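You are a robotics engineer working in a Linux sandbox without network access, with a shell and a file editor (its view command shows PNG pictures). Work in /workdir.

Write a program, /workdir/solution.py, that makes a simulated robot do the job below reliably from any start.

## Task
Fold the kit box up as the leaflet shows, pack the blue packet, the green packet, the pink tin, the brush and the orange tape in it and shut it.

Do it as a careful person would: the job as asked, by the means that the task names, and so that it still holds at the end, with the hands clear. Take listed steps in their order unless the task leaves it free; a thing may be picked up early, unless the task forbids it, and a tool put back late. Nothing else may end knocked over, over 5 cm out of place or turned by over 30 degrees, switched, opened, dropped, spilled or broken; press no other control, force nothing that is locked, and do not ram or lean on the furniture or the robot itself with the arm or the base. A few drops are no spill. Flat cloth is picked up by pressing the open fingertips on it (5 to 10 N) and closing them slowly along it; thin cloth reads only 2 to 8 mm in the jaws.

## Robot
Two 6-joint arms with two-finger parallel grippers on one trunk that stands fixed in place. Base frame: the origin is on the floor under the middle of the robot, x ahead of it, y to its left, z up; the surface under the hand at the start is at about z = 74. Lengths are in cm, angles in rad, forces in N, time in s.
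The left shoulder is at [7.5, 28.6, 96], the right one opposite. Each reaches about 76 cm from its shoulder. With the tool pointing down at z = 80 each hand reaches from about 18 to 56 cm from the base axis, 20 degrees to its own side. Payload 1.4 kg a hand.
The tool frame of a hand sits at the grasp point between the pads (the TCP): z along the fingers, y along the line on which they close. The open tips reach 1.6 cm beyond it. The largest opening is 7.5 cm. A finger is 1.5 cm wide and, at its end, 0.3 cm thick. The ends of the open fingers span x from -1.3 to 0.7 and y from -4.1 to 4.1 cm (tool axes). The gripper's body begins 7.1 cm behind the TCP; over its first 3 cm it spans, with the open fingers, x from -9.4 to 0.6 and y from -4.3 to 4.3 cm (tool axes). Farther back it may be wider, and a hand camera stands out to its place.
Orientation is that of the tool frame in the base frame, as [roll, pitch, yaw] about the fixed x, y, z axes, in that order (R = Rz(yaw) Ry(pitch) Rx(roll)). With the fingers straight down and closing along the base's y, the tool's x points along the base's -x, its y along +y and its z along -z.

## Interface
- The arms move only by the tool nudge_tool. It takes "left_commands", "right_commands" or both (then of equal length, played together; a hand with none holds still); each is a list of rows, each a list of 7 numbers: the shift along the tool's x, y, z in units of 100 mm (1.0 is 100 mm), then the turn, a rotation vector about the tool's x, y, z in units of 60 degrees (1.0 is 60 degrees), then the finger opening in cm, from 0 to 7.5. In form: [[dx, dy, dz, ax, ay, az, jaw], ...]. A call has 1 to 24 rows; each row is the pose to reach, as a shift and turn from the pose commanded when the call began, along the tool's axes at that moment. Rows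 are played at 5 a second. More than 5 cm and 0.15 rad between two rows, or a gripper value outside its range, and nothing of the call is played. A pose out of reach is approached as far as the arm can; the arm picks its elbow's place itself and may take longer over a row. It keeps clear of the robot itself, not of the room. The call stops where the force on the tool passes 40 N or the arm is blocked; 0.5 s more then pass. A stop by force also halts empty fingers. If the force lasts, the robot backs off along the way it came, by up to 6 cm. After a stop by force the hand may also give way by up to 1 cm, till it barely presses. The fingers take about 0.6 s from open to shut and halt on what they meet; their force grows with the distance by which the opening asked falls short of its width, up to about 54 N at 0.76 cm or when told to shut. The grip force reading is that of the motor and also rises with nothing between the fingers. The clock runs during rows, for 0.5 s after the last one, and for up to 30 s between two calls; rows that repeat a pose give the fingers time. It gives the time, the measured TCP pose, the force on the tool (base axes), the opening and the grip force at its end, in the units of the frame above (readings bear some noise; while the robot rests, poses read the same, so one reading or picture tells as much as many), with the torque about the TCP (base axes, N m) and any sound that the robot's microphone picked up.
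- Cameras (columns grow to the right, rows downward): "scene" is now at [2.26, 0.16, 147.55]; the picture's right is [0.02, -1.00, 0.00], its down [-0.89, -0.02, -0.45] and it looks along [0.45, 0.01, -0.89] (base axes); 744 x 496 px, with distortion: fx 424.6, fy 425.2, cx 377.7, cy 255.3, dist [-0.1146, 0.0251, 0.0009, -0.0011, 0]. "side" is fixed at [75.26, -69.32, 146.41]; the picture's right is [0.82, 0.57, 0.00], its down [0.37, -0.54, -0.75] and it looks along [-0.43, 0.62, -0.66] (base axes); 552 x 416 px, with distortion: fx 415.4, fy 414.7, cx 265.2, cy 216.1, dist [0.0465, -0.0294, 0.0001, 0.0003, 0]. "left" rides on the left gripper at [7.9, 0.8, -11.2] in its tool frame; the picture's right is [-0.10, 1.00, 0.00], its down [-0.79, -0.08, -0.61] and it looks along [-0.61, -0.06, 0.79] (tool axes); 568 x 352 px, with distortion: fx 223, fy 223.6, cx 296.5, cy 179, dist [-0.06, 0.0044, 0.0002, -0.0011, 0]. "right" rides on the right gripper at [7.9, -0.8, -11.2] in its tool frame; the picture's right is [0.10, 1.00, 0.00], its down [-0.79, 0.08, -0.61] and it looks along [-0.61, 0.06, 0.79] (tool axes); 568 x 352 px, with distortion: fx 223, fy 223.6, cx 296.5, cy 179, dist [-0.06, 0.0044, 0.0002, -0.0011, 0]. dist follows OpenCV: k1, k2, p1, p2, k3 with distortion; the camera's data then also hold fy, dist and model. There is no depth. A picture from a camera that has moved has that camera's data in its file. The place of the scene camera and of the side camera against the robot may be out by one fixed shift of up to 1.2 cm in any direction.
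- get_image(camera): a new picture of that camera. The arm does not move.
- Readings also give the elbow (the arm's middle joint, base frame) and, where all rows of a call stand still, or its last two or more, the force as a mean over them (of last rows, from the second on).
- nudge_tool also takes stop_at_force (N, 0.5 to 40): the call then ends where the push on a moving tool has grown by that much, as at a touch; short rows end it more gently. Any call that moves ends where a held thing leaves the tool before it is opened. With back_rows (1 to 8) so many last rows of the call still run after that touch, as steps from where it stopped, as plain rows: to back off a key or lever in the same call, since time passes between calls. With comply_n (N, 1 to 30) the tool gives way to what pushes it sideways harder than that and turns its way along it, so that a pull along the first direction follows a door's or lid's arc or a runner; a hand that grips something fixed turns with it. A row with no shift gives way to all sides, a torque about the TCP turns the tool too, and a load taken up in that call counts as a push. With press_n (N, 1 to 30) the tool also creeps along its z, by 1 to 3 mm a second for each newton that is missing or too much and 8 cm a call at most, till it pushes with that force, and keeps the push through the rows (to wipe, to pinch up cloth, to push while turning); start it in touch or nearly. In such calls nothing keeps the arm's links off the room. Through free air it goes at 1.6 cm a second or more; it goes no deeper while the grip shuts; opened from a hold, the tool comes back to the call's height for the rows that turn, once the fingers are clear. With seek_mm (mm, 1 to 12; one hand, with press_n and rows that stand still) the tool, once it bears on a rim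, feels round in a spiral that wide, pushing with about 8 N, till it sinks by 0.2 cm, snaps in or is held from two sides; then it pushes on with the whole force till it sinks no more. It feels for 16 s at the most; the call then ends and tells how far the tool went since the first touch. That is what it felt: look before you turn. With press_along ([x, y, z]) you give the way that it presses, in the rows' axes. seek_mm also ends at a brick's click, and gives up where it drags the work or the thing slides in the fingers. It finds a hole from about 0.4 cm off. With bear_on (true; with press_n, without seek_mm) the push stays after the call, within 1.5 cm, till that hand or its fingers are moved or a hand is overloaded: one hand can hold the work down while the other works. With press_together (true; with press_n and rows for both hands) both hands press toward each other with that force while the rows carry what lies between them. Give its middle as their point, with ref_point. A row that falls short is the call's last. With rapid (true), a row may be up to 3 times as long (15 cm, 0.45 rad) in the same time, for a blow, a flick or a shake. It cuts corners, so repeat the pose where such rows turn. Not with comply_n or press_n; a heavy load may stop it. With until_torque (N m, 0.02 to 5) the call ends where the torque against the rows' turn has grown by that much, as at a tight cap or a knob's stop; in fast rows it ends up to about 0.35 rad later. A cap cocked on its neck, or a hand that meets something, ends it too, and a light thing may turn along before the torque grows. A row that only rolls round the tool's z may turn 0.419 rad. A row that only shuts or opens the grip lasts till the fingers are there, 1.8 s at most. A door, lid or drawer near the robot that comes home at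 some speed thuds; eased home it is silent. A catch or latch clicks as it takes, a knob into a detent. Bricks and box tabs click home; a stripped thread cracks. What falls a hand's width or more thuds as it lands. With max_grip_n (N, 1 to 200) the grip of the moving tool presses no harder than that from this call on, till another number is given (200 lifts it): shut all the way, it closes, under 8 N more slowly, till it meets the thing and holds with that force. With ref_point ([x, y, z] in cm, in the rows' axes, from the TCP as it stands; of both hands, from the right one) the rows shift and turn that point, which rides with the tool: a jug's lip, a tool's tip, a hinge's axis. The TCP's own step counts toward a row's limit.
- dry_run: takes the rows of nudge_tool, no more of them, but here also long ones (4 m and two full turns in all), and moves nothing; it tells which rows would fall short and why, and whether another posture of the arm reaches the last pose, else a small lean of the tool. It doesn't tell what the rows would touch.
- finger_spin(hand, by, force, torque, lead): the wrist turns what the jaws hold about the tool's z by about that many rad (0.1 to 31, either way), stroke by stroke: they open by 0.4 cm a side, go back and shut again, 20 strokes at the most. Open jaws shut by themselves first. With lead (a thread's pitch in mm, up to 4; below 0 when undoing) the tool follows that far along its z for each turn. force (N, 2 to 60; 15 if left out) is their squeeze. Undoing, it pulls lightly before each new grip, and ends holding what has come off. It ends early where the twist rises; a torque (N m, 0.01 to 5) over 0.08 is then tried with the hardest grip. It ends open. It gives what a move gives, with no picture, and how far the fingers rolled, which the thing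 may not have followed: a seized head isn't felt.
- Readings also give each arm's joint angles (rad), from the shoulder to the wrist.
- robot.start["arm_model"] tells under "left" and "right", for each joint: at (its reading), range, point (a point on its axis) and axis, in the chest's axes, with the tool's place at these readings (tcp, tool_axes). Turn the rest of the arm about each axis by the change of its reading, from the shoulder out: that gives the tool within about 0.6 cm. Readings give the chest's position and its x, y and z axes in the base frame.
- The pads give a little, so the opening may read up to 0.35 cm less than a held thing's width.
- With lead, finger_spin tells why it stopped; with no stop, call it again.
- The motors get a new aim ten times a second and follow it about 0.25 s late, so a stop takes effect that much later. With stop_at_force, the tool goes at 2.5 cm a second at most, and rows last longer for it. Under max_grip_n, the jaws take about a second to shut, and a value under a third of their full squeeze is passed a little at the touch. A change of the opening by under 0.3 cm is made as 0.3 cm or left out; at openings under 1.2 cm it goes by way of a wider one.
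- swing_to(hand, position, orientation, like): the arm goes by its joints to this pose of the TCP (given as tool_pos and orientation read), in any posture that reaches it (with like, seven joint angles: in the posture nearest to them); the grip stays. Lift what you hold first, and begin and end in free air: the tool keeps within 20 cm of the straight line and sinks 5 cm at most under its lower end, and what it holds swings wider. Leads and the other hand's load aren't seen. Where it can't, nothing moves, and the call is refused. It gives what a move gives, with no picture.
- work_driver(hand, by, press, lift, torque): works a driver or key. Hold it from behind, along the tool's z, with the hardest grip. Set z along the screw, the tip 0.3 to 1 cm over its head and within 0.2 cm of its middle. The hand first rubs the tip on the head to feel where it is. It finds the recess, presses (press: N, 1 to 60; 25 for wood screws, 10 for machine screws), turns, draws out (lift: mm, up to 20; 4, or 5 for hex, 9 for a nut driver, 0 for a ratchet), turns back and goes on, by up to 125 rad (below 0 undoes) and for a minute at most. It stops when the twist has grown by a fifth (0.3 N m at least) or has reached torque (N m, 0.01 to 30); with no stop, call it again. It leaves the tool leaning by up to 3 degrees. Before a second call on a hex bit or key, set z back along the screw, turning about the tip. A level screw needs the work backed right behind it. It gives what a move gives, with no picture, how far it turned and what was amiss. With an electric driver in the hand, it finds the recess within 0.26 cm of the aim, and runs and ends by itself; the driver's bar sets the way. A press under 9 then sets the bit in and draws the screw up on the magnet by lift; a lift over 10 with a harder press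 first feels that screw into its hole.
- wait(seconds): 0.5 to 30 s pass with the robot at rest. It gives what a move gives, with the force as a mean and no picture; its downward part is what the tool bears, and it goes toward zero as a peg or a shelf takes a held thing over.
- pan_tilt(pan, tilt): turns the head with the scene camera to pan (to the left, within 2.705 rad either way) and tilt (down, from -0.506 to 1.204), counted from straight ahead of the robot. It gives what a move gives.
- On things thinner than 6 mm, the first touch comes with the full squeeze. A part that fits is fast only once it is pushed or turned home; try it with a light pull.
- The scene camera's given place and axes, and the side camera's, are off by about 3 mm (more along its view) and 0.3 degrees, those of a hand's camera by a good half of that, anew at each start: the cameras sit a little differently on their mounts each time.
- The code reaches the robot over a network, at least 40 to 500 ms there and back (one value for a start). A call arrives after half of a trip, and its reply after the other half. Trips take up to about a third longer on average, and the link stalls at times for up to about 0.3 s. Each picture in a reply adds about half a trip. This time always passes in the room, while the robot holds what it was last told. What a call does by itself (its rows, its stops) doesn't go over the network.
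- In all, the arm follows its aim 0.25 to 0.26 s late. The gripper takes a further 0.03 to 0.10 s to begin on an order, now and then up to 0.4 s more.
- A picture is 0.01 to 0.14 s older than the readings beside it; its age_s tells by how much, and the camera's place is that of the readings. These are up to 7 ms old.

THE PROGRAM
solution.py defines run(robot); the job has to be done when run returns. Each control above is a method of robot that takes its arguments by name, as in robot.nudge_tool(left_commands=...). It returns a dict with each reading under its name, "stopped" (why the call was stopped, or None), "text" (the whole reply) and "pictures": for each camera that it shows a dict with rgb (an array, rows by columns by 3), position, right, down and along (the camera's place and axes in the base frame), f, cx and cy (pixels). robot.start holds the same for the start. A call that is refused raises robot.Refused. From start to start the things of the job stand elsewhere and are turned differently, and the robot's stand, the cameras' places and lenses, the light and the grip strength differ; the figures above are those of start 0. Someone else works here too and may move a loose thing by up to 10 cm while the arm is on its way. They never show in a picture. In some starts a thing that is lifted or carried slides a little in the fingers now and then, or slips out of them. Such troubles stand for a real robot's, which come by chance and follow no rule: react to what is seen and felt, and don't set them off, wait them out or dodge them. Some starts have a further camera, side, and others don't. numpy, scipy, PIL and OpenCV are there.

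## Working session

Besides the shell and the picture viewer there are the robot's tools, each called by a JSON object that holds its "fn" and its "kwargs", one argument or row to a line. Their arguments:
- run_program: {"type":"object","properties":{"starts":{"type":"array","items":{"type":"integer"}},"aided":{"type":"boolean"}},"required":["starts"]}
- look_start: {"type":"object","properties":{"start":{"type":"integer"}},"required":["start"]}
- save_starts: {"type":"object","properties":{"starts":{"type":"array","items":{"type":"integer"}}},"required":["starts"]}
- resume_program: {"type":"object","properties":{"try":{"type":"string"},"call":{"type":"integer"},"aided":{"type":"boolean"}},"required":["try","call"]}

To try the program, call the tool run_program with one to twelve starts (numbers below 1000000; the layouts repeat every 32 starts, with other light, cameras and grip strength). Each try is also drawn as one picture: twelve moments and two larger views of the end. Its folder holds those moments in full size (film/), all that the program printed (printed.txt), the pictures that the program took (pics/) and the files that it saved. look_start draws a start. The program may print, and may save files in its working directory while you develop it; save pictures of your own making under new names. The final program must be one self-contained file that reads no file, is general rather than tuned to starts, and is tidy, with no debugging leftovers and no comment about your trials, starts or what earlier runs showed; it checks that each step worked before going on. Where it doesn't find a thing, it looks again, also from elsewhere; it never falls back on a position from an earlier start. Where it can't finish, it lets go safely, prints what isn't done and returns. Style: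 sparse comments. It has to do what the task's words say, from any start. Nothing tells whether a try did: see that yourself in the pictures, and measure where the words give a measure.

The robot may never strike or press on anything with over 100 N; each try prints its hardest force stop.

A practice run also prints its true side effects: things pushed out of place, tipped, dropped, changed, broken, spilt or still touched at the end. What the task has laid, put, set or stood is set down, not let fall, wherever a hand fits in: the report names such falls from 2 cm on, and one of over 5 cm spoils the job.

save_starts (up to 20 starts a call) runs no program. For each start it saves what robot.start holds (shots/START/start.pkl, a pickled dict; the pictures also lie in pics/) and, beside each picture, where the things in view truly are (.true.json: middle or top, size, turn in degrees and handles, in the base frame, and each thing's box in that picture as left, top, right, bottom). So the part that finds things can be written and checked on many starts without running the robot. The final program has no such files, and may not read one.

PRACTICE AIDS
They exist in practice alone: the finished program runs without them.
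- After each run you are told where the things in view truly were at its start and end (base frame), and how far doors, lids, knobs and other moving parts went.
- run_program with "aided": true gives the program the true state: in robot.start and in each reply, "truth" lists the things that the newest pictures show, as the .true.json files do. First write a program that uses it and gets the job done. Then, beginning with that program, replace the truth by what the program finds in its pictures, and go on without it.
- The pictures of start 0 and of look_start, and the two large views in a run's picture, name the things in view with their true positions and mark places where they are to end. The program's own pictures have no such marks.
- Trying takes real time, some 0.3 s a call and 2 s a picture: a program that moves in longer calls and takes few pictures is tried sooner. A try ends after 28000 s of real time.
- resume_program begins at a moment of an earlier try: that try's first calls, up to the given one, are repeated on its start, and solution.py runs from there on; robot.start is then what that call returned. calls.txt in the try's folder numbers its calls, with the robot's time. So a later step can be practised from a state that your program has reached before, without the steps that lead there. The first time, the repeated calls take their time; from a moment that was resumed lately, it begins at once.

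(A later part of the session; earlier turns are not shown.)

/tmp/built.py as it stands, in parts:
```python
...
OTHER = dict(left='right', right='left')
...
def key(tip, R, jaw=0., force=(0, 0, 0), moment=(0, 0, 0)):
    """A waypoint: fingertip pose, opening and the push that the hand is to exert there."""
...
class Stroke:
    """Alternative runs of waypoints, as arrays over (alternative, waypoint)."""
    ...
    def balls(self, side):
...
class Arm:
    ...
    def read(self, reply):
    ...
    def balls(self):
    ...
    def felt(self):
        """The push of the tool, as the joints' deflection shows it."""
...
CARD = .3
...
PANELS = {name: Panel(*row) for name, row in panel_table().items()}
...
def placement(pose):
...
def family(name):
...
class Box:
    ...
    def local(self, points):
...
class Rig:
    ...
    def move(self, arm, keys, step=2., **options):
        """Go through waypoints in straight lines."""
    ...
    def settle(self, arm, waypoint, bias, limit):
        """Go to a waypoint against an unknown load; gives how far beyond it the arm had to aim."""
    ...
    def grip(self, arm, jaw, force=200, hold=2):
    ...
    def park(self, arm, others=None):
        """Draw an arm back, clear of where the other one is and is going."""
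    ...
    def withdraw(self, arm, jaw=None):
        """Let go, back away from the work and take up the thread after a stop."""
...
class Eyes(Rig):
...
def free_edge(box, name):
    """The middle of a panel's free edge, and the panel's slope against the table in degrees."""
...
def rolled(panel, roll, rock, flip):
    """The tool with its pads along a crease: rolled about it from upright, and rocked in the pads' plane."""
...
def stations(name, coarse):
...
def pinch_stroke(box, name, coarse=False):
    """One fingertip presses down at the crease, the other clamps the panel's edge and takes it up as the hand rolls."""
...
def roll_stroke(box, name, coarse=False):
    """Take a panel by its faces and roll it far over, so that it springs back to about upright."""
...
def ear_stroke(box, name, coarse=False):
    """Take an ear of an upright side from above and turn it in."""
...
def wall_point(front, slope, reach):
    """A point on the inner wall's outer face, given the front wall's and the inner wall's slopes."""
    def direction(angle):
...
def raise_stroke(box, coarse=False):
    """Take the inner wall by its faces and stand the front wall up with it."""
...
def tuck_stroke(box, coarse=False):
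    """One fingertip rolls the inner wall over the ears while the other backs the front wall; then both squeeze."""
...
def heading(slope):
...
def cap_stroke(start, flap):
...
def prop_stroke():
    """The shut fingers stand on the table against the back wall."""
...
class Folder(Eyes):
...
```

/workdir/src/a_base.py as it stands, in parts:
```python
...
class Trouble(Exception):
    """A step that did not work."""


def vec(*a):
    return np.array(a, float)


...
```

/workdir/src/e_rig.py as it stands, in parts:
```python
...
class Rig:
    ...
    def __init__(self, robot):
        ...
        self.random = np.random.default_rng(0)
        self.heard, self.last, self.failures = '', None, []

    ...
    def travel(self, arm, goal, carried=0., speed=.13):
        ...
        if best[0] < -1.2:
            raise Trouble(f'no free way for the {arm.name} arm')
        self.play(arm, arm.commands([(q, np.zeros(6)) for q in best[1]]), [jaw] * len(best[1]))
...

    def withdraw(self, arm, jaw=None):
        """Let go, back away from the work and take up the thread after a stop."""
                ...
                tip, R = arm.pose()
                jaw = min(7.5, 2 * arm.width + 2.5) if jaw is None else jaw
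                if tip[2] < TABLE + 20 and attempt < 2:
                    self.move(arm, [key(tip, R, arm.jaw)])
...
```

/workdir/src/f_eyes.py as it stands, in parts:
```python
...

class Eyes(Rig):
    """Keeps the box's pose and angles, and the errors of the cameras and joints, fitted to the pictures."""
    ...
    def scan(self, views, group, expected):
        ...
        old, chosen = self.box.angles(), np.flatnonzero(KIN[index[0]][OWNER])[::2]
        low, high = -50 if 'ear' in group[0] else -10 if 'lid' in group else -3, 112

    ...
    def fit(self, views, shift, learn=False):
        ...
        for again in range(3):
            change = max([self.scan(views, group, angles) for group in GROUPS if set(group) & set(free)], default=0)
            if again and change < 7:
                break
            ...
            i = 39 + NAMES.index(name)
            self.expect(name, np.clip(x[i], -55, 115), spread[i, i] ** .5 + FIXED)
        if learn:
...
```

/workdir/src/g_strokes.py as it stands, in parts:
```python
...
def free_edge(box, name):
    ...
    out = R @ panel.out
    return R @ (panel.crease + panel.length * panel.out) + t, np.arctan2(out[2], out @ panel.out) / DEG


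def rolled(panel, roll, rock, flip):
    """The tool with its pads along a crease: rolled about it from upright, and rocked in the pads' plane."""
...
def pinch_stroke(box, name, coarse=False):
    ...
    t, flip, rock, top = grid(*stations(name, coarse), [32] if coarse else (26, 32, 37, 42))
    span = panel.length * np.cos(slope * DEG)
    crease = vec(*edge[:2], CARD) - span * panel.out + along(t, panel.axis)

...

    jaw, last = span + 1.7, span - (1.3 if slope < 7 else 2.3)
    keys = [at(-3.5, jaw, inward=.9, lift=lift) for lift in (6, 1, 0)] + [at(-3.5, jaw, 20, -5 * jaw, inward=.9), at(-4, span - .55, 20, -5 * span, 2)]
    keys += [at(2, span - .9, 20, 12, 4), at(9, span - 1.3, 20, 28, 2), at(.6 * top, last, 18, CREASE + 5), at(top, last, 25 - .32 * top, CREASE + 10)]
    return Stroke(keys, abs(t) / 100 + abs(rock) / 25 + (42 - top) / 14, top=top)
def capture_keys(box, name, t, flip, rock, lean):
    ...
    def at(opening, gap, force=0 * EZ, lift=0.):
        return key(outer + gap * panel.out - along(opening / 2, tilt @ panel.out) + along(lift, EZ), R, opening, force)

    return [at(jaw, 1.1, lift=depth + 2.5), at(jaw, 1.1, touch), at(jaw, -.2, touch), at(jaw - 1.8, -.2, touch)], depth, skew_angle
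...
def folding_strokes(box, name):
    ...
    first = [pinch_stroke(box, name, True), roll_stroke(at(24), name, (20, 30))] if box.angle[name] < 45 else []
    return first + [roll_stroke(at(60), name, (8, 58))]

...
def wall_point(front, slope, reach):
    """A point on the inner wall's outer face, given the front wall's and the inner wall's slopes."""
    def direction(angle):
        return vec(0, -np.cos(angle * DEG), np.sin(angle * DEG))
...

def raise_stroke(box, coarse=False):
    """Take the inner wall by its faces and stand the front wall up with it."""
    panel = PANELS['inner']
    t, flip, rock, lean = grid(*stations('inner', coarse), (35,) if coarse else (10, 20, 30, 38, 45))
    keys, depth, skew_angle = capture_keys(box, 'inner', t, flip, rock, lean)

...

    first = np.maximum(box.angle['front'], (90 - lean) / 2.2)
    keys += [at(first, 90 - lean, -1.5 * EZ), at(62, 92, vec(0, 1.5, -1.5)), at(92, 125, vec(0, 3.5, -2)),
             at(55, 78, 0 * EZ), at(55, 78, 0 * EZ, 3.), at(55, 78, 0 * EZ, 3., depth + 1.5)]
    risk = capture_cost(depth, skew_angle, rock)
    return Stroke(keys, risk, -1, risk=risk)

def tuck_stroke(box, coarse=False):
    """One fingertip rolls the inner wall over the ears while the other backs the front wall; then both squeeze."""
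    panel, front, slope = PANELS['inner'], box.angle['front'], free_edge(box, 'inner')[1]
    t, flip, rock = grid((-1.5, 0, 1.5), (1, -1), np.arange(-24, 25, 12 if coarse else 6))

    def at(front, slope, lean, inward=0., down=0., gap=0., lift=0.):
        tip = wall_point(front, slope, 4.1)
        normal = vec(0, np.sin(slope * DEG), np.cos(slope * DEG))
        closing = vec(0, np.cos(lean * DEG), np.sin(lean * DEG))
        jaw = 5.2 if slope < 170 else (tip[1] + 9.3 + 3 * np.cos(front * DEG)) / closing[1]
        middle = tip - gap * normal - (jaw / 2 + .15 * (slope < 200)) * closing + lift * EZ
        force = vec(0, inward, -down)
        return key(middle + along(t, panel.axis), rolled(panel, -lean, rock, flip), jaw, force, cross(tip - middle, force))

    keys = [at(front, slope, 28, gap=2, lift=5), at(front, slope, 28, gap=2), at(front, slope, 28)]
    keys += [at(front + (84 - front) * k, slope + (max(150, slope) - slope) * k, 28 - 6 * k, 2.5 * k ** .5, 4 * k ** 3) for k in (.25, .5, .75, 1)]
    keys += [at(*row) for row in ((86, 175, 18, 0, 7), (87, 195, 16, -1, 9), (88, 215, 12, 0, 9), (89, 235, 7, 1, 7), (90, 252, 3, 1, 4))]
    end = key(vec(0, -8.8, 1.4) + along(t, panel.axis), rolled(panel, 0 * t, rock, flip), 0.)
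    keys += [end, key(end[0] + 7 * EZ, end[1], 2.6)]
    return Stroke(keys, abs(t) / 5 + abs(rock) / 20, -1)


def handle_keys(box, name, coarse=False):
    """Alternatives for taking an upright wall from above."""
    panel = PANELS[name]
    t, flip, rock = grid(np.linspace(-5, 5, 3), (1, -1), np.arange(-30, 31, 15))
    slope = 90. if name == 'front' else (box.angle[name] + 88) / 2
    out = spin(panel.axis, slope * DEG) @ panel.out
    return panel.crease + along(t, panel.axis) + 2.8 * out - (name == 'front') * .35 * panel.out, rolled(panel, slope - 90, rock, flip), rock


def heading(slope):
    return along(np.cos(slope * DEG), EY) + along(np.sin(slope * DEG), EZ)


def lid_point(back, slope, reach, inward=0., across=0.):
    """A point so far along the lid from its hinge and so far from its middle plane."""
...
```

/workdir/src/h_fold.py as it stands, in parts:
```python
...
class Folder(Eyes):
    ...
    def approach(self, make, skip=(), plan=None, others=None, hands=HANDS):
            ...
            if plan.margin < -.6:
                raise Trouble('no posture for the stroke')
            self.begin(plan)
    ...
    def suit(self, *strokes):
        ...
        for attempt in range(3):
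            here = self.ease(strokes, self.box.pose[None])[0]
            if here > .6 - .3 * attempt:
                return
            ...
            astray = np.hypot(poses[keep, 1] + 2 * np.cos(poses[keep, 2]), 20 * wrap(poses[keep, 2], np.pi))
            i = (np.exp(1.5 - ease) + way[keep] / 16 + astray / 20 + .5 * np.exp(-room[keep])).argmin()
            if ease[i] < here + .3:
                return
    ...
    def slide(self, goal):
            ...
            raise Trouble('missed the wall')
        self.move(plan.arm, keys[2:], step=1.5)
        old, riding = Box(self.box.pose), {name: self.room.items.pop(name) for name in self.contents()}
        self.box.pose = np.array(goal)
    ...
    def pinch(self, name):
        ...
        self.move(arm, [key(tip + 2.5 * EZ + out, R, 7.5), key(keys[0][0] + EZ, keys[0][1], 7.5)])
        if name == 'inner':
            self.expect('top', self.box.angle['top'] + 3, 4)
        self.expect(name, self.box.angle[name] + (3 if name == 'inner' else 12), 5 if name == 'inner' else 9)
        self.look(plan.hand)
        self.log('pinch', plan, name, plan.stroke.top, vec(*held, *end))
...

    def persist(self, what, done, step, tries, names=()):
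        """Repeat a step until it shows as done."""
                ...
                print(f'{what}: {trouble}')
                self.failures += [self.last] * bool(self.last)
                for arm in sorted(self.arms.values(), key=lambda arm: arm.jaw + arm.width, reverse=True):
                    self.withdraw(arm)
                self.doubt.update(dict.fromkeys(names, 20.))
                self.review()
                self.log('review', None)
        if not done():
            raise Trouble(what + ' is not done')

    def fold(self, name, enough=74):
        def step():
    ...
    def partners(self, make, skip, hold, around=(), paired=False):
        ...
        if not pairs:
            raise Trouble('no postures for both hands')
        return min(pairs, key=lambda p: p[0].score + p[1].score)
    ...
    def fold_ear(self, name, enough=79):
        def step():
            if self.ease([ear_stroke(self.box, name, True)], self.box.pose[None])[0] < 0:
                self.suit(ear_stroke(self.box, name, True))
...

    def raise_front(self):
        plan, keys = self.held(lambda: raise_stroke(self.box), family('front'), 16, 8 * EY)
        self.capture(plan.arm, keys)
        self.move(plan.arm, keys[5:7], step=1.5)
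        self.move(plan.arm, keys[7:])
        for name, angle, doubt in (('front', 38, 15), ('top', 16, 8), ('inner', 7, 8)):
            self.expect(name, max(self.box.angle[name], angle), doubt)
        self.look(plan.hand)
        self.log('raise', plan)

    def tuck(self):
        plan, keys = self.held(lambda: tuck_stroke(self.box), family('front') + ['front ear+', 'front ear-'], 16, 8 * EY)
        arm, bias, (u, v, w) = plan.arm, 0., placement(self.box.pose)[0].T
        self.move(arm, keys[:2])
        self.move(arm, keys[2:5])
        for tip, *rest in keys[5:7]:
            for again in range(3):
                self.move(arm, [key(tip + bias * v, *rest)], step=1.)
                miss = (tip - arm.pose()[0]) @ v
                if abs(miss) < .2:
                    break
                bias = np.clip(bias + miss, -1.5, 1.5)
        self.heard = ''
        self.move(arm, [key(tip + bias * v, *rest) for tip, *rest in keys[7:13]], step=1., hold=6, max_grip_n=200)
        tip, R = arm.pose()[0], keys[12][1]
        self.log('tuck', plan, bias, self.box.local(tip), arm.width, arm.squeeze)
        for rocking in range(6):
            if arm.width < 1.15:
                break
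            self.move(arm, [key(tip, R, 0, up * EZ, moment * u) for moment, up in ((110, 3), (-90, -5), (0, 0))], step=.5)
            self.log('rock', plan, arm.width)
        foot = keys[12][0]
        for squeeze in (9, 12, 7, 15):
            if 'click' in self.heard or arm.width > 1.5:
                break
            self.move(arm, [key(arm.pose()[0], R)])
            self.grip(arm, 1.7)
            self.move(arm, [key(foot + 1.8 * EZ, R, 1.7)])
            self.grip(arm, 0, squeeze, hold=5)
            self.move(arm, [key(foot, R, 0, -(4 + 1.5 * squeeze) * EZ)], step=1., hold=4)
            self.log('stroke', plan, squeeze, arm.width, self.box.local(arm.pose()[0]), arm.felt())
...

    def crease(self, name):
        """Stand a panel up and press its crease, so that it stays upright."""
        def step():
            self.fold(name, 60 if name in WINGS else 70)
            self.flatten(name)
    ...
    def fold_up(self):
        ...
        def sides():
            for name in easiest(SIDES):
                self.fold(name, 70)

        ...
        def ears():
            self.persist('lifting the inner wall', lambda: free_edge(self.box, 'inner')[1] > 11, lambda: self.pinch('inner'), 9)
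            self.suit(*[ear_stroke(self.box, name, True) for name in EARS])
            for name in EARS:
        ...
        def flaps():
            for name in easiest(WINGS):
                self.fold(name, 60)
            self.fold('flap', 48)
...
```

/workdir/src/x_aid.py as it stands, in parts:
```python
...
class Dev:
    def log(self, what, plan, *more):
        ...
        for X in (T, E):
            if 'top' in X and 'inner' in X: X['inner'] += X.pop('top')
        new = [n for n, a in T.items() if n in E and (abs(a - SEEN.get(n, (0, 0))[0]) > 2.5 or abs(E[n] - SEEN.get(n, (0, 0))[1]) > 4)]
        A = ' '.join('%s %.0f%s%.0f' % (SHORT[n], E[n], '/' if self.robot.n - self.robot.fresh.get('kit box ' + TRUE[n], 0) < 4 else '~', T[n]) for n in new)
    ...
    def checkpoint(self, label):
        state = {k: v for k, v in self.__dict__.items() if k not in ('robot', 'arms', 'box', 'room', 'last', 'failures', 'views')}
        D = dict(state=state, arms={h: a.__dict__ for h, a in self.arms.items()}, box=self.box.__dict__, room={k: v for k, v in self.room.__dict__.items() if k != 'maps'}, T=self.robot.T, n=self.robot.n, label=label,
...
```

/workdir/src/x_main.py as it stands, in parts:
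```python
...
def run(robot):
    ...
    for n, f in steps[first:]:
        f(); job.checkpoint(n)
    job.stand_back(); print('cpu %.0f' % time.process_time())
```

```bash
cd /workdir; sed -n '428,443p' runs/070_start21/calls.txt | tr '\n' ';'; tail -30 runs/070_start21/printed.txt | cut -c1-160 | grep -v "\^\|~" | tail -14; ls runs/070_start21/film; cat src/i_pack.py
```

```text
428 820.3 s nudge_tool;429 826.3 s nudge_tool;430 827.9 s nudge_tool;431 830.1 s nudge_tool;432 832.2 s nudge_tool;433 833.3 s nudge_tool;434 834.7 s nudge_tool;435 837.0 s nudge_tool;436 837.9 s swing_to;437 838.9 s nudge_tool;438 840.4 s nudge_tool;439 842.6 s nudge_tool;440 843.5 s swing_to;441 846.9 s nudge_tool;    self.review()
  File "solution.py", line 1159, in review
    self.stand_back()
  File "solution.py", line 1155, in stand_back
    self.park(arm)
  File "solution.py", line 964, in park
    self.travel(arm, plan.keys[0])
  File "solution.py", line 953, in travel
    self.play(arm, arm.commands([(q, np.zeros(6)) for q in best[1]]), [jaw] * len(best[1]))
  File "solution.py", line 2163, in play
    return super().play(arm, aims, jaws, hold, **options)
  File "solution.py", line 829, in play
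    raise Trouble(f"the {arm.name} arm {reply['stopped']}")
<run_path>.Trouble: the left arm stopped in row 14 (right hand): the held thing left the tool; the commanded pose is now the measured one
00_0s.png
01_92s.png
02_179s.png
03_310s.png
04_438s.png
05_520s.png
06_569s.png
07_638s.png
08_702s.png
09_772s.png
10_786s.png
11_847s.png

# ---------------------------------------------------------------- packing

SLOTS = {'blue packet': (-5, 3.9), 'green packet': (5.25, 3.9), 'pink tin': (3.6, -3), 'brush': (.25, 3.9), 'orange tape': (-3.6, -3)}


def across(name, yaw, rock, roll):
    """Tool orientations that close across an item, and the fingertips' offsets from the middle of its foot."""
    turn, rock, roll = grid(np.arange(0, 360, 15 if ITEMS[name][0] == ITEMS[name][1] else 180), rock, roll)
    R = spin(EZ, yaw + turn * DEG) @ spin(EY, rock * DEG) @ spin(EX, roll * DEG) @ frame(-EZ, EX)
    low = .3 + .65 * abs(R[:, 2, 0]) + ITEMS[name][1] / 2 * abs(R[:, 2, 1])
    return R, along(low, EZ) + .6 * R[:, :, 2] * vec(1, 1, 0), rock, roll


def pick_stroke(name, pose, rock):
    R, offset, rock, roll = across(name, pose[2], [rock], (-10, 0, 10))
    tip, jaw = vec(*pose[:2], TABLE) + offset, min(7.5, ITEMS[name][1] + 2.6)
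    above = tip + along(8.5 - offset[:, 2], EZ) - 3 * R[:, :, 2] * vec(1, 1, 0)
    keys = [key(above, R, jaw), key(tip + 2.5 * EZ, R, jaw), key(tip + along(1.3 * abs(R[:, 2, 1]), EZ), R, jaw), key(tip, R, ITEMS[name][1])]
    return Stroke(keys + [key(above, R, ITEMS[name][1])], abs(roll) / 6 + abs(rock - 8) / 25)


def place_stroke(name, held, hand=0):
    R, offset, rock, roll = across(name, np.pi / 2, held + vec(-10, 0, 10), [0])
    tip, jaw = vec(*SLOTS[name], CARD) + offset, ITEMS[name][1] + .9
    above = tip + along(8.5 - offset[:, 2], EZ)
    keys = [key(above, R, jaw), key(tip + 2.5 * EZ, R, jaw), key(tip, R, jaw, -1.5 * EZ), key(above, R, jaw)]
    return Stroke(keys, abs(rock - held) / 8, hand)


def drag_stroke(start, ends, cost):
    """The shut fingers press on an item and draw it along."""
    tools = leanings(60, 15, 8)
    i, j = (a.astype(int) for a in grid(range(len(tools)), range(len(ends))))
    R, pull = tools[i], unit(ends[j] - start)
    offset = along(1.8 + .65 * abs(R[:, 2, 0]), EZ)
    start, end, force = start + offset, ends[j] + offset, 2 * pull - 4.5 * EZ
    keys = [key(start + 6 * EZ - 4 * R[:, :, 2] * vec(1, 1, 0), R), key(start + .8 * EZ, R), key(start, R, 0, -4.5 * EZ), key(end, R, 0, force)]
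    return Stroke(keys + [key(end, R), key(end + 6 * EZ, R)], cost[j] + 2 * (1 + R[:, 2, 2]))


class Packer(Folder):
    """Puts the items into the open box."""

    def footprint(self, name):
        return self.box.local(self.room.top(name, self.room.items[name]))

    def packed(self, name):
        if name not in self.contents():
            return False
        u, v = self.footprint(name).T[:2]
        return abs(u).max() < 8.9 and -6.4 < v.min() and v.max() < 8.7

    def spot_with_hand(self, names):
        self.room.items.update({name: pose for name, pose in self.room.spot(self.views[1], self.box, self.random).items() if name in names})

    def seek(self, name):
        """Look for an item with the head, and then with the hands."""
        self.room.items.pop(name, None)
        self.review()
        for x, y in zip(*grid((36, 52), (38, -38, 10, -10))):
            if name in self.room.items:
                return
            arm = self.arms['left' if y > 0 else 'right']
            self.viewpoint(arm, vec(x, y, TABLE + 20))
            self.glance(arm.name, 3)
            self.spot_with_hand(set(ITEMS) - set(self.room.items))
        if name not in self.room.items:
            raise Trouble(f'the {name} is not found')

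    def sight(self, plan, name):
        """Go above an item and look at it from there; gives how far it is from where it was."""
        self.begin(plan)
        was = self.room.items.pop(name)
        self.look(plan.hand)
        self.spot_with_hand([name])
        if name not in self.room.items:
            self.room.items[name] = was
            raise Trouble(f'the {name} is not under the hand')
        pose = self.room.items[name]
        pose[2] = was[2] + wrap(pose[2] - was[2], np.pi) * (ITEMS[name][0] > ITEMS[name][1])
        return norm((pose - was) * vec(1, 1, 6))

    def drag(self, name):
        """Draw an item to where it is easy to take, or to its place if it lies in the box."""
        start = vec(*self.room.items[name][:2], TABLE)
        if name in self.contents():
            ends, cost = self.box.world(vec(*SLOTS[name], 0))[None], np.zeros(1)
        else:
            way, far = grid(np.arange(16) * np.pi / 8, (5, 9, 14, 19))
            ends = start + along(far * np.cos(way), EX) + along(far * np.sin(way), EY)
            things = np.vstack([self.box.world(self.box.rims()), self.room.loose([name])])[:, :2]
            gaps = norm(np.linspace(start, ends, 5)[1:, :, None, :2] - things).min(-1) - ITEMS[name][0] / 2
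            reach = np.hypot(ends[:, 0] - 6, abs(ends[:, 1]) - 30)
            cost = (np.exp(1 - gaps / 1.5).clip(0, 9).sum(0) + np.exp((reach - 48) / 7) + np.exp((28 - reach) / 3) + far / 20
                    + 99 * (self.room.rim_gap(ends) < 6))
            ends, cost = ends[np.argsort(cost)[:5]], np.sort(cost)[:5]
        plan = self.choose(drag_stroke(start, ends, cost), self.obstacles([name]))
        if plan.margin < -.6:
            raise Trouble(f'the {name} is out of reach')
        if self.sight(plan, name) < 4:
            shift = vec(*self.room.items[name][:2], TABLE) - start
            self.move(plan.arm, [key(tip + shift, *rest) for tip, *rest in plan.keys], step=1.5)
            self.seek(name)
        self.log('drag', plan, name, self.room.items[name])

    def carry(self, name, pick, rock):
        arm, width = pick.arm, ITEMS[name][1]
        keys = pick_stroke(name, self.room.items[name], rock).keys(pick.index)
        self.move(arm, keys[:3], step=1.5)
        held = self.grip(arm, 0, 18, hold=5)
        del self.room.items[name]
        if abs(held - width) > .9:
            raise Trouble(f'missed the {name}')
        self.room.handled.add(name)
        self.move(arm, [key(*k[:2]) for k in keys[3:]], step=1.5)
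        place = self.plan(place_stroke(name, rock), others=self.arms[OTHER[arm.name]].balls(), hands=[arm.name])
        self.park(self.arms[OTHER[arm.name]], place.balls())
        self.travel(arm, key(*place.keys[0][:2]), 4., .1)
        self.glance(arm.name)
        keys = self.again(place, place_stroke(name, rock))
        self.move(arm, [key(tip, R, 0, force) for tip, R, jaw, force, moment in keys[:3]], step=1.2)
        self.log('carry', pick, name, rock, place.margin, held, arm.width, self.box.local(arm.pose()[0]))
        if abs(arm.width - width) > .9:
            raise Trouble(f'lost the {name}')
        self.grip(arm, keys[3][2], hold=4)
        self.move(arm, keys[3:], step=1.5)
        self.room.items[name] = vec(*self.box.world(vec(*SLOTS[name], 0))[:2], self.box.pose[2] + np.pi / 2)
        self.look(arm.name)
        self.spot_with_hand([name])

    def pack(self, name):
        def step():
            if name not in self.room.items or self.failures:
                self.seek(name)
            if self.packed(name):
                return
            options = []
            for hand, rock in [(hand, rock) for hand in HANDS for rock in (-12, 0, 12, 24, 34)]:
                pick = self.choose(pick_stroke(name, self.room.items[name], rock), self.obstacles([name]), hands=[hand])
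                if pick.margin > -.2:
                    place = self.choose(place_stroke(name, rock).moved(*placement(self.box.pose)), self.obstacles([name]), hands=[hand])
                    options.append((pick.score + min(place.score, 30 - place.margin), place.margin, pick, rock))
            if not options:
                return self.drag(name)
            score, margin, pick, rock = min(options, key=lambda option: option[0])
            if margin < -.3:
                pose = self.box.pose
                self.suit(place_stroke(name, rock, pick.arm.side * np.sign(np.cos(pose[2]))))
                if self.box.pose is not pose:
                    return
            if self.sight(pick, name) < 2:
                self.carry(name, pick, rock)
            self.log('packed', None, name, self.box.local(vec(*self.room.items[name][:2], 0))[:2])
        self.persist('packing the ' + name, lambda: self.packed(name), step, 9)

    def pack_all(self):
        for name in list(ITEMS) * 2:
            self.pack(name)
```

View /workdir/runs/070_start21/film.png

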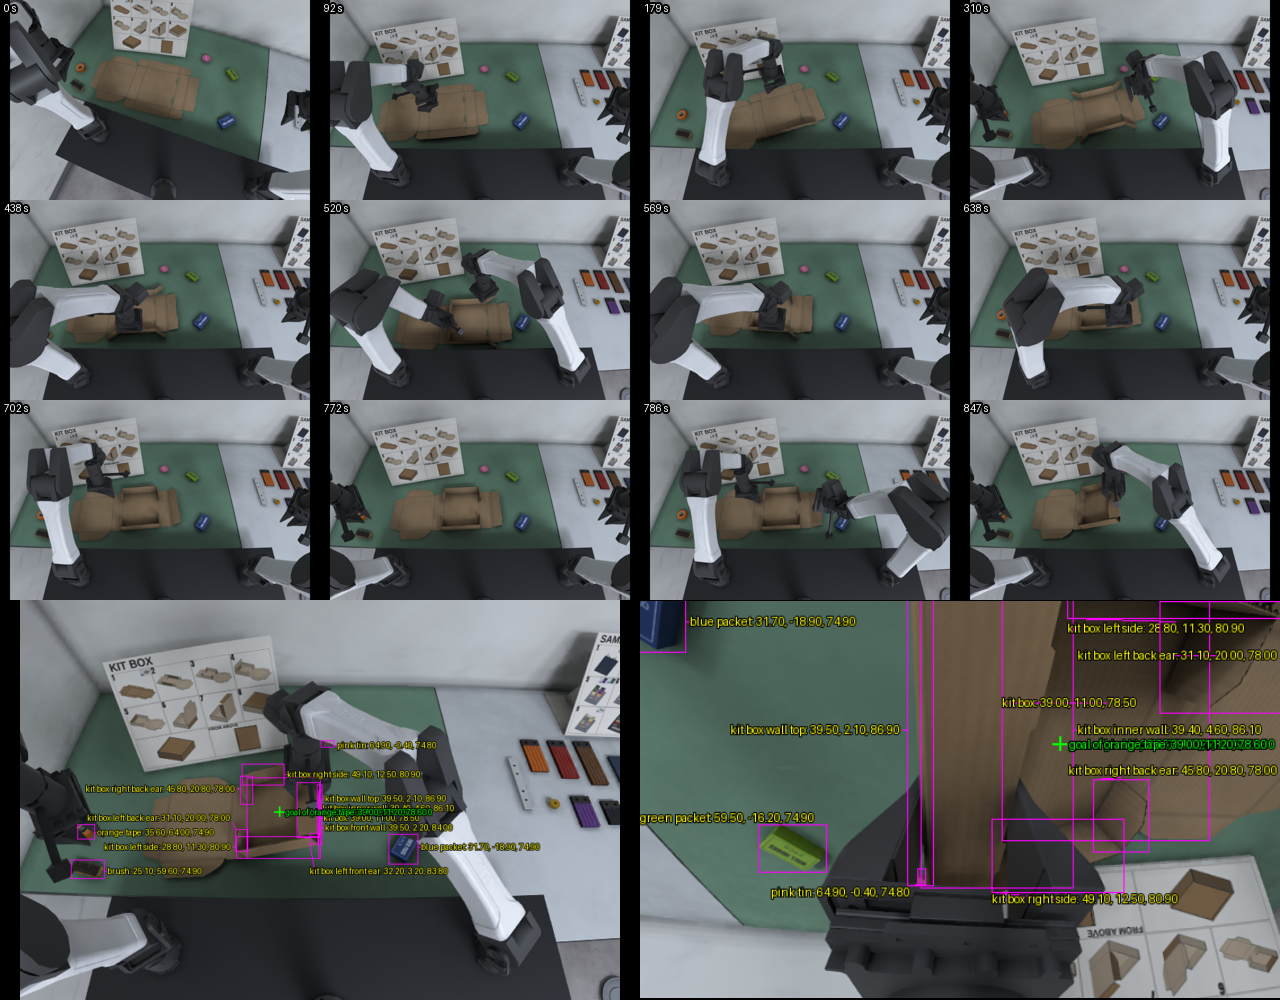

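```bash
cd /workdir; cat src/j_shut.py
```

```text
# ---------------------------------------------------------------- shutting

class Job(Packer):
    """Raises the lid and shuts it, its flap tucked in behind the front wall."""

    def slope(self):
        return self.box.angle['back'] + self.box.angle['lid']

    def lift_lid(self, clasp, hand):
        plan = self.plan(lift_stroke(self.box), family('back'), clasp.arm.balls(), [hand])
        plan, keys = self.bring(plan, lambda: lift_stroke(self.box))
        self.move(plan.arm, keys[:2])
        if self.grip(plan.arm, 0, 10, hold=4) < .08:
            raise Trouble('missed the wing')
        self.move(plan.arm, keys[2:8])
        self.move(plan.arm, keys[8:], max_grip_n=200)
        self.expect('back', self.box.angle['back'] + 9, 9)
        self.expect('lid', self.box.angle['lid'] + 4, 6)
        self.look(hand)
        self.log('lifted', plan)

    def raise_lid(self):
        lid, wall, ajar = family('back'), family('front') + EARS[2:], Box(self.box.pose)
        ajar.angle.update(back=max(15., self.box.angle['back']), lid=self.box.angle['lid'])
        self.suit(lift_stroke(self.box), push_stroke(ajar), clasp_stroke(ajar))
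        push, clasp = self.partners(lambda: push_stroke(ajar), lid, lambda: clasp_stroke(ajar), wall, True)
        clasp, holding = self.approach(lambda: clasp_stroke(self.box), wall, clasp, push.balls()[:1], [clasp.hand])
        self.move(clasp.arm, holding[:2])
        if self.grip(clasp.arm, 0) < .08:
            raise Trouble('missed the front wall')
        self.move(clasp.arm, holding[2:4])
        for attempt in range(3):
            if lid_end(self.box)[2] < 3.5:
                self.lift_lid(clasp, push.hand)
        if lid_end(self.box)[2] < 3:
            raise Trouble('the lid lies flat')
        push, keys = self.bring(self.plan(push_stroke(self.box), lid, clasp.balls(), [push.hand], True), lambda: push_stroke(self.box))
        holding = self.again(clasp, clasp_stroke(self.box))
        self.move(push.arm, keys[:3])
        self.move(push.arm, keys[3:9])
        self.move(clasp.arm, holding[2:3])
        self.move(clasp.arm, [key(holding[2][0] + .6 * placement(self.box.pose)[0][:, 1], holding[2][1], 2.1), holding[8]], step=1.)
        self.move(push.arm, keys[9:10])
        self.move(clasp.arm, holding[10:])
        self.move(push.arm, keys[10:11])
        self.room.items = {}
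        self.expect('back', 89, 2)
        self.expect('lid', 57, 6)
        self.look(clasp.hand)
        self.log('over', push)
        if self.slope() < 130:
            raise Trouble('the lid has fallen back')
        self.cap(clasp.arm, push.arm, keys[11])

    def cap(self, arm, other, away):
        start, flap, v = self.slope() - 88, self.box.angle['flap'], placement(self.box.pose)[0][:, 1]

        def make():
            return cap_stroke(start, flap)

        there = other.balls()
        cap = self.choose(make().moved(*placement(self.box.pose)), None, [there] * 3 + [there + 99] * 9, [arm.name], True)
        self.last = cap
        self.travel(arm, cap.keys[0])
        self.move(arm, cap.keys[1:3], step=1.)
        self.move(other, [away])
        prop = self.plan(prop_stroke(), NAMES, cap.balls(), [other.name])
        self.travel(other, prop.keys[0])
        self.expect('lid', max(start + 2, 64), 3)
        self.glance(other.name)
        self.log('took', cap)
        propping = self.again(prop, prop_stroke())
        self.move(other, propping[:4], step=1.)
        self.box.pose[:2] += (self.box.local(other.pose()[0])[1] - 9.7) * v[:2]
        keys, bias = self.again(cap, make()), np.zeros(3)
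        for i in range(3, 8):
            bias = self.settle(arm, keys[i], bias, vec(3, 3, 1))
            self.log('cap', prop, i, bias, self.box.local(arm.pose()[0])[1:], self.box.local(keys[i][0])[1:])
        self.move(arm, keys[8:11], step=1.)
        self.move(arm, keys[11:])
        self.move(other, propping[4:])
        self.expect('back', 87, 2)
        self.expect('lid', 88, 10)
        self.expect('flap', 80, 20)
        self.look(arm.name)
        self.log('shut', None)

    def shut(self):
        def step():
            if self.box.angle['back'] < 25:
                for name in EARS[:2]:
                    self.fold_ear(name, 77)
            self.release()
            self.raise_lid()
        self.persist('shutting the lid', lambda: self.slope() > 174, step, 1, ['back', 'lid', 'flap'])
```

```bash
cd /workdir; cat > /tmp/e.py <<'E'
import sys; sys.path.append('/tmp')
from sub import *
A='/workdir/src/a_base.py'; F='/workdir/src/f_eyes.py'; I='/workdir/src/i_pack.py'
sub(A,'''    """A step that did not work."""
''','''    """A step that did not work."""


class Cramped(Trouble):
    """A step that the arms cannot do with the box where it is."""
''')
# pinch at the top crease
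sub(G,'''    span = panel.length * np.cos(slope * DEG)
''','''    span = (panel.length + 1.2 * (name == 'inner')) * np.cos(slope * DEG)
''')
sub(G,'''    jaw, last = span + 1.7, span - (1.3 if slope < 7 else 2.3)
    keys = [at(-3.5, jaw, inward=.9, lift=lift) for lift in (6, 1, 0)] + [at(-3.5, jaw, 20, -5 * jaw, inward=.9), at(-4, span - .55, 20, -5 * span, 2)]
''','''    jaw, last = min(7.5, span + 1.7), span - (1.3 if slope < 7 else 2.3)
    keys = [at(-3.5, jaw, inward=jaw - span - .8, lift=lift) for lift in (6, 1, 0)]
    keys += [at(-3.5, jaw, 20, -5 * jaw, inward=jaw - span - .8), at(-4, span - .55, 20, -5 * span, 2)]
''')
sub(H,'''        if name == 'inner':
            self.expect('top', self.box.angle['top'] + 3, 4)
        self.expect(name, self.box.angle[name] + (3 if name == 'inner' else 12), 5 if name == 'inner' else 9)
''','''        bent = 'top' if name == 'inner' else name
        self.expect(name, self.box.angle[name] + 1, 4)
        self.expect(bent, self.box.angle[bent] + 11, 9)
''')
# capture along the fingers
sub(G,'''        return key(outer + gap * panel.out - along(opening / 2, tilt @ panel.out) + along(lift, EZ), R, opening, force)
''','''        return key(outer + gap * panel.out - along(opening / 2, tilt @ panel.out) + along(lift, tilt @ EZ), R, opening, force)
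''')
sub(G,'''    t, flip, rock, lean = grid(*stations('inner', coarse), (35,) if coarse else (10, 20, 30, 38, 45))
''','''    leans = np.minimum((35,) if coarse else (10, 20, 30, 38, 45), 95 - free_edge(box, 'inner')[1])
    t, flip, rock, lean = grid(*stations('inner', coarse), leans)
''')
sub(G,'''    first = np.maximum(box.angle['front'], (90 - lean) / 2.2)
    keys += [at(first, 90 - lean, -1.5 * EZ), at(62, 92, vec(0, 1.5, -1.5)), at(92, 125, vec(0, 3.5, -2)),
             at(55, 78, 0 * EZ), at(55, 78, 0 * EZ, 3.), at(55, 78, 0 * EZ, 3., depth + 1.5)]
''','''    first, bend = np.maximum(box.angle['front'], (90 - lean) / 2.2), np.clip(box.angle['top'] + box.angle['inner'], 23, 60)
    keys += [at(first, 90 - lean, -1.5 * EZ), at(62, 69 + bend, vec(0, 1.5, -1.5)), at(92, 120 + bend / 4, vec(0, 3.5, -2))]
    keys += [at(55, 55 + bend, 0 * EZ, jaw, back) for jaw, back in ((0, 0), (3, 0), (3, depth + 1.5))]
''')
sub(G,"return first + [roll_stroke(at(60), name, (8, 58))]","return first + [roll_stroke(at(50), name, (16, 36))]")
# tuck
s=open(G).read(); a=s.index('def tuck_stroke'); b=s.index('def handle_keys')
s=s[:a]+'''def tuck_stroke(box, coarse=False):
    """One fingertip rolls the inner wall over the ears while the other backs the front wall; then both squeeze."""
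    panel, front, slope = PANELS['inner'], box.angle['front'], free_edge(box, 'inner')[1] % 360
    t, flip, rock = grid((-1.5, 0, 1.5), (1, -1), np.arange(-24, 25, 12 if coarse else 6))

    def at(front, slope, lean, jaw=None, inward=0., down=0., gap=0., lift=0.):
        tip = wall_point(front, slope, 4.1)
        closing = heading(lean)
        jaw = jaw or (tip[1] + 9.3 + 3 * np.cos(front * DEG)) / closing[1]
        middle = tip - gap * heading(90 - slope) - (jaw / 2 + .15 * (slope < 200)) * closing + lift * EZ
        force = vec(0, inward, -down)
        return key(middle + along(t, panel.axis), rolled(panel, -lean, rock, flip), jaw, force, cross(tip - middle, force))

    def astride(front, slope, height):
        span = wall_point(front, slope, 4.1) - PANELS['front'].crease - height * heading(180 - front) + CARD * heading(90 - front)
        return np.arctan2(span[2], span[1]) / DEG, norm(span)

    later = [(86, 175, 18, None, 0, 7), (87, 195, 16, None, -1, 9), (88, 215, 12, None, 0, 9), (89, 235, 7, None, 1, 7), (90, 252, 3, None, 1, 4)]
    if slope - front < 50:
        keys = [at(front, slope, 28, 5.2, gap=gap, lift=lift) for gap, lift in ((2, 5), (2, 0), (0, 0))]
        keys += [at(front + (84 - front) * k, slope + (150 - slope) * k, 28 - 6 * k, 5.2, 2.5 * k ** .5, 4 * k ** 3) for k in (.25, .5, .75, 1)]
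    else:
        pressed = max(slope + 10, 166)
        lean, jaw = astride(front, pressed, 3.9)
        keys = [at(front, slope, lean, jaw + 1.3, gap=2, lift=lift) for lift in (5, 0)] + [at(front, slope, lean, jaw + 1.3)]
        keys += [at(front, (slope + pressed) / 2, lean, jaw + 1.3, 0, 1), at(front, pressed, lean, jaw + 1.3, 0, 2)]
        for k in (0, 1 / 3, 2 / 3, 1):
            angles = front + (87 - front) * k, pressed + (200 - pressed) * k
            keys.append(at(*angles, *astride(*angles, 3.9 - 1.1 * k), 2 * k, 2 + 2 * k))
        later = later[2:]
    end = key(vec(0, -8.8, 1.4) + along(t, panel.axis), rolled(panel, 0 * t, rock, flip), 0.)
    keys += [at(*row) for row in later] + [end, key(end[0] + 7 * EZ, end[1], 2.6)]
    return Stroke(keys, abs(t) / 5 + abs(rock) / 20, -1)


'''+s[b:]
h='''def heading(slope):
    return along(np.cos(slope * DEG), EY) + along(np.sin(slope * DEG), EZ)


'''
s=s.replace(h,'').replace('def rolled(',h+'def rolled(',1)
a=s.index('    def direction(angle):'); b=s.index('def raise_stroke')
s=s[:a]+'''    hinge = PANELS['front'].crease + 5.05 * heading(180 - front) + .7 * heading(180 - (front + slope) / 2)
    return hinge + reach * heading(180 - slope) - CARD / 2 * heading(90 - slope)


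'''+s[b:]
open(G,'w').write(s)
s=open(H).read(); a=s.index('    def raise_front'); b=s.index('    def crease(')
s=s[:a]+'''    def raise_front(self):
        plan, keys = self.held(lambda: raise_stroke(self.box), family('front'), 16, 8 * EY)
        self.capture(plan.arm, keys)
        self.move(plan.arm, keys[5:7], step=1.5)
        self.move(plan.arm, keys[7:])
        self.expect('front', 43, 10)
        for name, angle in (('top', 16), ('inner', 7)):
            self.expect(name, np.clip(self.box.angle[name], angle, 35), 8)
        self.look(plan.hand)
        self.log('raise', plan)

    def tuck(self):
        plan, keys = self.held(lambda: tuck_stroke(self.box), family('front') + EARS[2:], 16, 8 * EY)
        arm, bias, v = plan.arm, 0., placement(self.box.pose)[0][:, 1]
        self.move(arm, keys[:2])
        self.move(arm, keys[2:5])
        for tip, *rest in keys[5:7]:
            for again in range(3):
                self.move(arm, [key(tip + bias * v, *rest)], step=1.)
                miss = (tip - arm.pose()[0]) @ v
                if abs(miss) < .2:
                    break
                bias = np.clip(bias + miss, -1.5, 1.5)
        self.heard = ''
        self.move(arm, [key(tip + bias * v, *rest) for tip, *rest in keys[7:13]], step=1., hold=6, max_grip_n=200)
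        self.log('tuck', plan, bias, self.box.local(arm.pose()[0]), arm.width, arm.squeeze)
        self.seat(plan, *keys[12][:2])
        clicked = 'click' in self.heard
        self.move(arm, [key(arm.pose()[0], keys[12][1])])
        self.grip(arm, 2.7 if clicked else 7.5)
        self.move(arm, [key(keys[12][0] + (7 if clicked else 9) * EZ, keys[12][1], arm.jaw)])
        for name, latched, loose in (('front', 90, 50), ('top', 80, 42), ('inner', 100, 55)):
            self.expect(name, *((latched, 6) if clicked else (loose, 15)))
        self.look(plan.hand)
        self.tucked = self.box.angle['front'] > 78 and free_edge(self.box, 'inner')[0][2] < 1.5
        self.log('tucked', plan, clicked, self.tucked)
        if self.tucked:
            for name in family('front') + SIDES + EARS[2:]:
                self.expect(name, {'top': 80., 'inner': 100.}.get(name, 90.), FIXED)

    def seat(self, plan, foot, R):
        """Rock the squeezed wall till its tabs slide over the floor; then stroke them down into their slots."""
        arm, u = plan.arm, placement(self.box.pose)[0][:, 0]
        tip = arm.pose()[0]
        for rocking in range(7):
            if arm.width > 1.15:
                self.move(arm, [key(tip, R, 0, up * EZ, moment * u) for moment, up in ((110, 3), (-90, -5), (0, 0))], step=.5)
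                self.log('rock', plan, arm.width)
        for squeeze in (9, 12, 7, 12):
            if 'click' in self.heard or not .5 < arm.width < 1.5:
                return
            self.move(arm, [key(arm.pose()[0], R)])
            self.grip(arm, 1.7)
            self.move(arm, [key(foot + 1.8 * EZ, R, 1.7)])
            self.grip(arm, 0, squeeze, hold=5)
            self.move(arm, [key(foot, R, 0, -(4 + 1.3 * squeeze) * EZ)], step=1., hold=4)
            self.log('stroke', plan, squeeze, arm.width, self.box.local(arm.pose()[0]), arm.felt())

    def fold_front(self):
        def step():
            if self.cramped:
                self.suit(tuck_stroke(self.box, True), *[raise_stroke(self.box, True)] * int(self.box.angle['front'] < 30))
            if self.box.angle['front'] > 30:
                return self.tuck()
            if free_edge(self.box, 'inner')[1] < 10:
                return self.pinch('inner')
            self.raise_front()
        self.persist('rolling the front wall over', lambda: self.tucked, step, 14, family('front'))
        self.release()

'''+s[b:]
open(H,'w').write(s)
sub(G,"return R @ (panel.crease + panel.length * panel.out) + t, np.arctan2(out[2], out @ panel.out) / DEG","return R @ (panel.crease + panel.length * panel.out) + t, wrap(np.arctan2(out[2], out @ panel.out) / DEG - 130, 360) + 130")
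sub(G,"free_edge(box, 'inner')[1] % 360","free_edge(box, 'inner')[1]")
# cramped
sub(H,"raise Trouble('no posture for the stroke')","raise Cramped('no posture for the stroke')",5)
sub(H,"raise Trouble('no postures for both hands')","raise Cramped('no postures for both hands')")
sub(E,"raise Trouble(f'no free way","raise Cramped(f'no free way")
sub(E,"self.heard, self.last, self.failures = '', None, []","self.heard, self.last, self.failures, self.cramped = '', None, [], False")
sub(H,'''            here = self.ease(strokes, self.box.pose[None])[0]
''','''            cramped, self.cramped = self.cramped, False
            here = -9. if cramped else self.ease(strokes, self.box.pose[None])[0]
''')
sub(H,'''            i = (np.exp(1.5 - ease) + way[keep] / 16 + astray / 20 + .5 * np.exp(-room[keep])).argmin()
''','''            cost = np.exp(1.5 - ease) + way[keep] / 16 + astray / 20 + .5 * np.exp(-room[keep])
            i = (cost * np.where(way[keep] < 3, 1 + 99 * cramped, 1 + cramped * self.random.random(len(keep)))).argmin()
''')
sub(H,'''            if self.ease([ear_stroke(self.box, name, True)], self.box.pose[None])[0] < 0:''','''            if self.cramped or self.ease([ear_stroke(self.box, name, True)], self.box.pose[None])[0] < 0:''')
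sub(H,'''                self.failures += [self.last] * bool(self.last)
                for arm in sorted(self.arms.values(), key=lambda arm: arm.jaw + arm.width, reverse=True):
                    self.withdraw(arm)
                self.doubt.update(dict.fromkeys(names, 20.))
                self.review()
                self.log('review', None)
''','''                self.failures += [self.last] * bool(self.last)
                self.doubt.update({name: 20. for name in names if self.doubt[name] > FIXED or not self.tucked})
                self.recover()
                self.cramped = isinstance(trouble, Cramped)
                self.log('review', None)
''')
sub(H,'''    def persist(self''','''    def recover(self):
        for attempt in range(3):
            for arm in sorted(self.arms.values(), key=lambda arm: arm.jaw + arm.width, reverse=True):
                self.withdraw(arm)
            try:
                return self.review()
            except (Trouble, self.robot.Refused) as trouble:
                print(f'standing back: {trouble}')

    def persist(self''')
sub(H,"self.doubt.update({name: 20. for name in names if self.doubt[name] > FIXED or not self.tucked})","self.doubt.update(dict.fromkeys(names, 20.))")
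sub(H,'''        self.move(plan.arm, keys[2:], step=1.5)
        old, riding''','''        self.move(plan.arm, keys[2:3], step=1.5)
        bias = self.settle(plan.arm, keys[3], np.zeros(3), vec(3, 3, 0))
        self.move(plan.arm, [key(keys[4][0] + bias / 3, *keys[4][1:])] + keys[5:], step=1.5)
        old, riding''')
sub(H,"def fold(self, name, enough=74):","def fold(self, name, enough=56):")
sub(H,"self.fold(name, 60 if name in WINGS else 70)","self.fold(name)")
sub(H,"self.fold(name, 70)","self.fold(name)")
sub(H,"self.fold(name, 60)","self.fold(name)")
sub(H,'''            self.persist('lifting the inner wall', lambda: free_edge(self.box, 'inner')[1] > 11, lambda: self.pinch('inner'), 9)
''','''            def step():
                self.suit(pinch_stroke(self.box, 'inner', True))
                self.pinch('inner')
            self.persist('lifting the inner wall', lambda: free_edge(self.box, 'inner')[1] > 12, step, 9)
''')
sub(E,'''    def withdraw(self, arm, jaw=None):''','''    def withdraw(self, arm):''')
sub(E,'''                jaw = min(7.5, 2 * arm.width + 2.5) if jaw is None else jaw
''','''                jaw = 7.5 if arm.width > .5 else 3.
''')
# eyes
sub(F,'''            change = max([self.scan(views, group, angles) for group in GROUPS if set(group) & set(free)], default=0)
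''','''            groups = [[name for name in group if name in free] for group in GROUPS]
            change = max([self.scan(views, group, angles) for group in groups if group], default=0)
''')
sub(F,"low, high = -50 if 'ear' in group[0] else -10 if 'lid' in group else -3, 112","low, high = least(group[0]), 112")
sub(F,"np.clip(x[i], -55, 115)","np.clip(x[i], least(name), 115)")
sub(F,'''class Eyes(Rig):''','''def least(name):
    return -50 if 'ear' in name else -10 if name in ('back', 'lid') else -2


class Eyes(Rig):''')
sub(M,'''        f(); job.checkpoint(n)
''','''        try: f()
        except Exception:
            import traceback; print(traceback.format_exc()[-900:]); return
        job.checkpoint(n)
''')
X='/workdir/src/x_aid.py'
sub(X,'''            if 'top' in X and 'inner' in X: X['inner'] += X.pop('top')
''','''            if 'top' in X and 'inner' in X: X['inner'] += X['top']
''')
sub(X,"if k not in ('robot', 'arms', 'box', 'room', 'last', 'failures', 'views')","if k not in ('robot', 'arms', 'box', 'room', 'last', 'failures', 'views', 'cramped')")
E
cp -r src /tmp/src_070; python3 /tmp/e.py && ./mk.sh && cat > /tmp/a.py <<'E'
exec(open('/tmp/full.py').read())
job,D=state('070_start10',432,10); b=job.box
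for a in ((44,16,7),(52,45,53),(37,25,42),(52,34,72)):
    b.angle.update(zip(family('front'),a)); s=tuck_stroke(b); i=np.flatnonzero((abs(s.tip[:,0,0])<.01)&(abs(s.R[:,0,0,2])<.01))[0]
    print(a, len(s.tip[i]))
    for tip,R,jaw,F,M in s.keys(i):
        y=R[:,1]*np.sign(R[1,1]); print('  outer',(tip-y*jaw/2)[1:].round(1),'inner',(tip+y*jaw/2)[1:].round(1),'lean %.0f'%(np.arcsin(R[1,2])/DEG),jaw.round(1),F[1:]) if a[1] in (45,25) else 0
    print(job.plan(s,family('front')+EARS[2:]).margin)
E
python3 /tmp/a.py
```

```text
(44, 16, 7) 14
5.116388598377197
(52, 45, 53) 14
  outer [-14.5   9.9] inner [-9.8 13.6] lean 38 6.0 [ 0. -0.]
  outer [-14.5   4.9] inner [-9.8  8.6] lean 38 6.0 [ 0. -0.]
  outer [-13.5   3.2] inner [-8.8  6.9] lean 38 6.0 [ 0. -0.]
  outer [-13.2   2.7] inner [-8.5  6.4] lean 38 6.0 [ 0. -1.]
  outer [-12.9   2.1] inner [-8.2  5.8] lean 38 6.0 [ 0. -2.]
  outer [-11.9   2.9] inner [-8.2  5.8] lean 38 4.7 [ 0. -2.]
  outer [-11.1   3.1] inner [-7.1  5.5] lean 31 4.7 [ 0.67 -2.67]
  outer [-10.4   3.1] inner [-6.  5.] lean 24 4.8 [ 1.33 -3.33]
  outer [-9.6  2.9] inner [-4.9  4.3] lean 17 4.9 [ 2. -4.]
  outer [-9.4  2.4] inner [-5.3  3.3] lean 12 4.2 [ 0. -9.]
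  outer [-9.4  1.7] inner [-6.1  2.1] lean 7 3.3 [ 1. -7.]
  outer [-9.3  1.3] inner [-7.   1.5] lean 3 2.3 [ 1. -4.]
  outer [-8.8  1.4] inner [-8.8  1.4] lean 0 0.0 [0. 0.]
  outer [-10.1   8.4] inner [-7.5  8.4] lean 0 2.6 [0. 0.]
6.311842017830256
(37, 25, 42) 14
  outer [-19.    9.7] inner [-14.6  13.3] lean 39 5.6 [ 0. -0.]
  outer [-19.    4.7] inner [-14.6   8.3] lean 39 5.6 [ 0. -0.]
  outer [-17.    4.2] inner [-12.7   7.8] lean 39 5.6 [ 0. -0.]
  outer [-14.9   3.2] inner [-10.6   6.8] lean 39 5.6 [ 0. -1.]
  outer [-13.6   1.3] inner [-9.2  4.9] lean 39 5.6 [ 0. -2.]
  outer [-12.6   2.2] inner [-9.2  4.9] lean 39 4.3 [ 0. -2.]
  outer [-11.6   2.7] inner [-7.9  5.1] lean 32 4.4 [ 0.67 -2.67]
  outer [-10.6   3. ] inner [-6.5  4.9] lean 25 4.6 [ 1.33 -3.33]
  outer [-9.6  2.9] inner [-4.9  4.3] lean 17 4.9 [ 2. -4.]
  outer [-9.4  2.4] inner [-5.3  3.3] lean 12 4.2 [ 0. -9.]
  outer [-9.4  1.7] inner [-6.1  2.1] lean 7 3.3 [ 1. -7.]
  outer [-9.3  1.3] inner [-7.   1.5] lean 3 2.3 [ 1. -4.]
  outer [-8.8  1.4] inner [-8.8  1.4] lean 0 0.0 [0. 0.]
  outer [-10.1   8.4] inner [-7.5  8.4] lean 0 2.6 [0. 0.]
6.311842017830256
(52, 34, 72) 14
6.311842017830256
```

```bash
cd /workdir; cat > /tmp/e.py <<'E'
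import sys; sys.path.append('/tmp')
from sub import *
J='/workdir/src/j_shut.py'
sub(J,"self.cap(clasp.arm, push.arm, keys[11])","self.cap(clasp.arm, push.arm, keys[11:])")
sub(J,"def cap(self, arm, other, away):","def cap(self, arm, other, away=()):")
sub(J,"        self.move(other, [away])\n","        if away:\n            self.move(other, away)\n")
s=open(J).read(); a=s.index('    def shut(self)')
s=s[:a]+'''    def shut(self):
        def step():
            if self.box.angle['back'] < 25:
                for name in EARS[:2]:
                    self.fold_ear(name, 77)
            self.release()
            self.doubt.update(dict.fromkeys(WINGS + EARS, FIXED))
            if self.slope() < 130:
                return self.raise_lid()
            cap = cap_stroke(self.slope() - 88, self.box.angle['flap'])
            self.suit(cap, prop_stroke())
            plan = self.plan(cap)
            self.park(self.arms[OTHER[plan.hand]], plan.balls())
            self.cap(plan.arm, self.arms[OTHER[plan.hand]])
        self.persist('shutting the lid', lambda: self.slope() > 174, step, 4, ['back', 'lid', 'flap'])
'''
open(J,'w').write(s)
E
python3 /tmp/e.py; ./mk.sh; rm -f ck/070*; du -sh runs; df -h /workdir | tail -1
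```

```text
2.4G	runs
/dev/vda        252G  4.0G   78G   5% /
```

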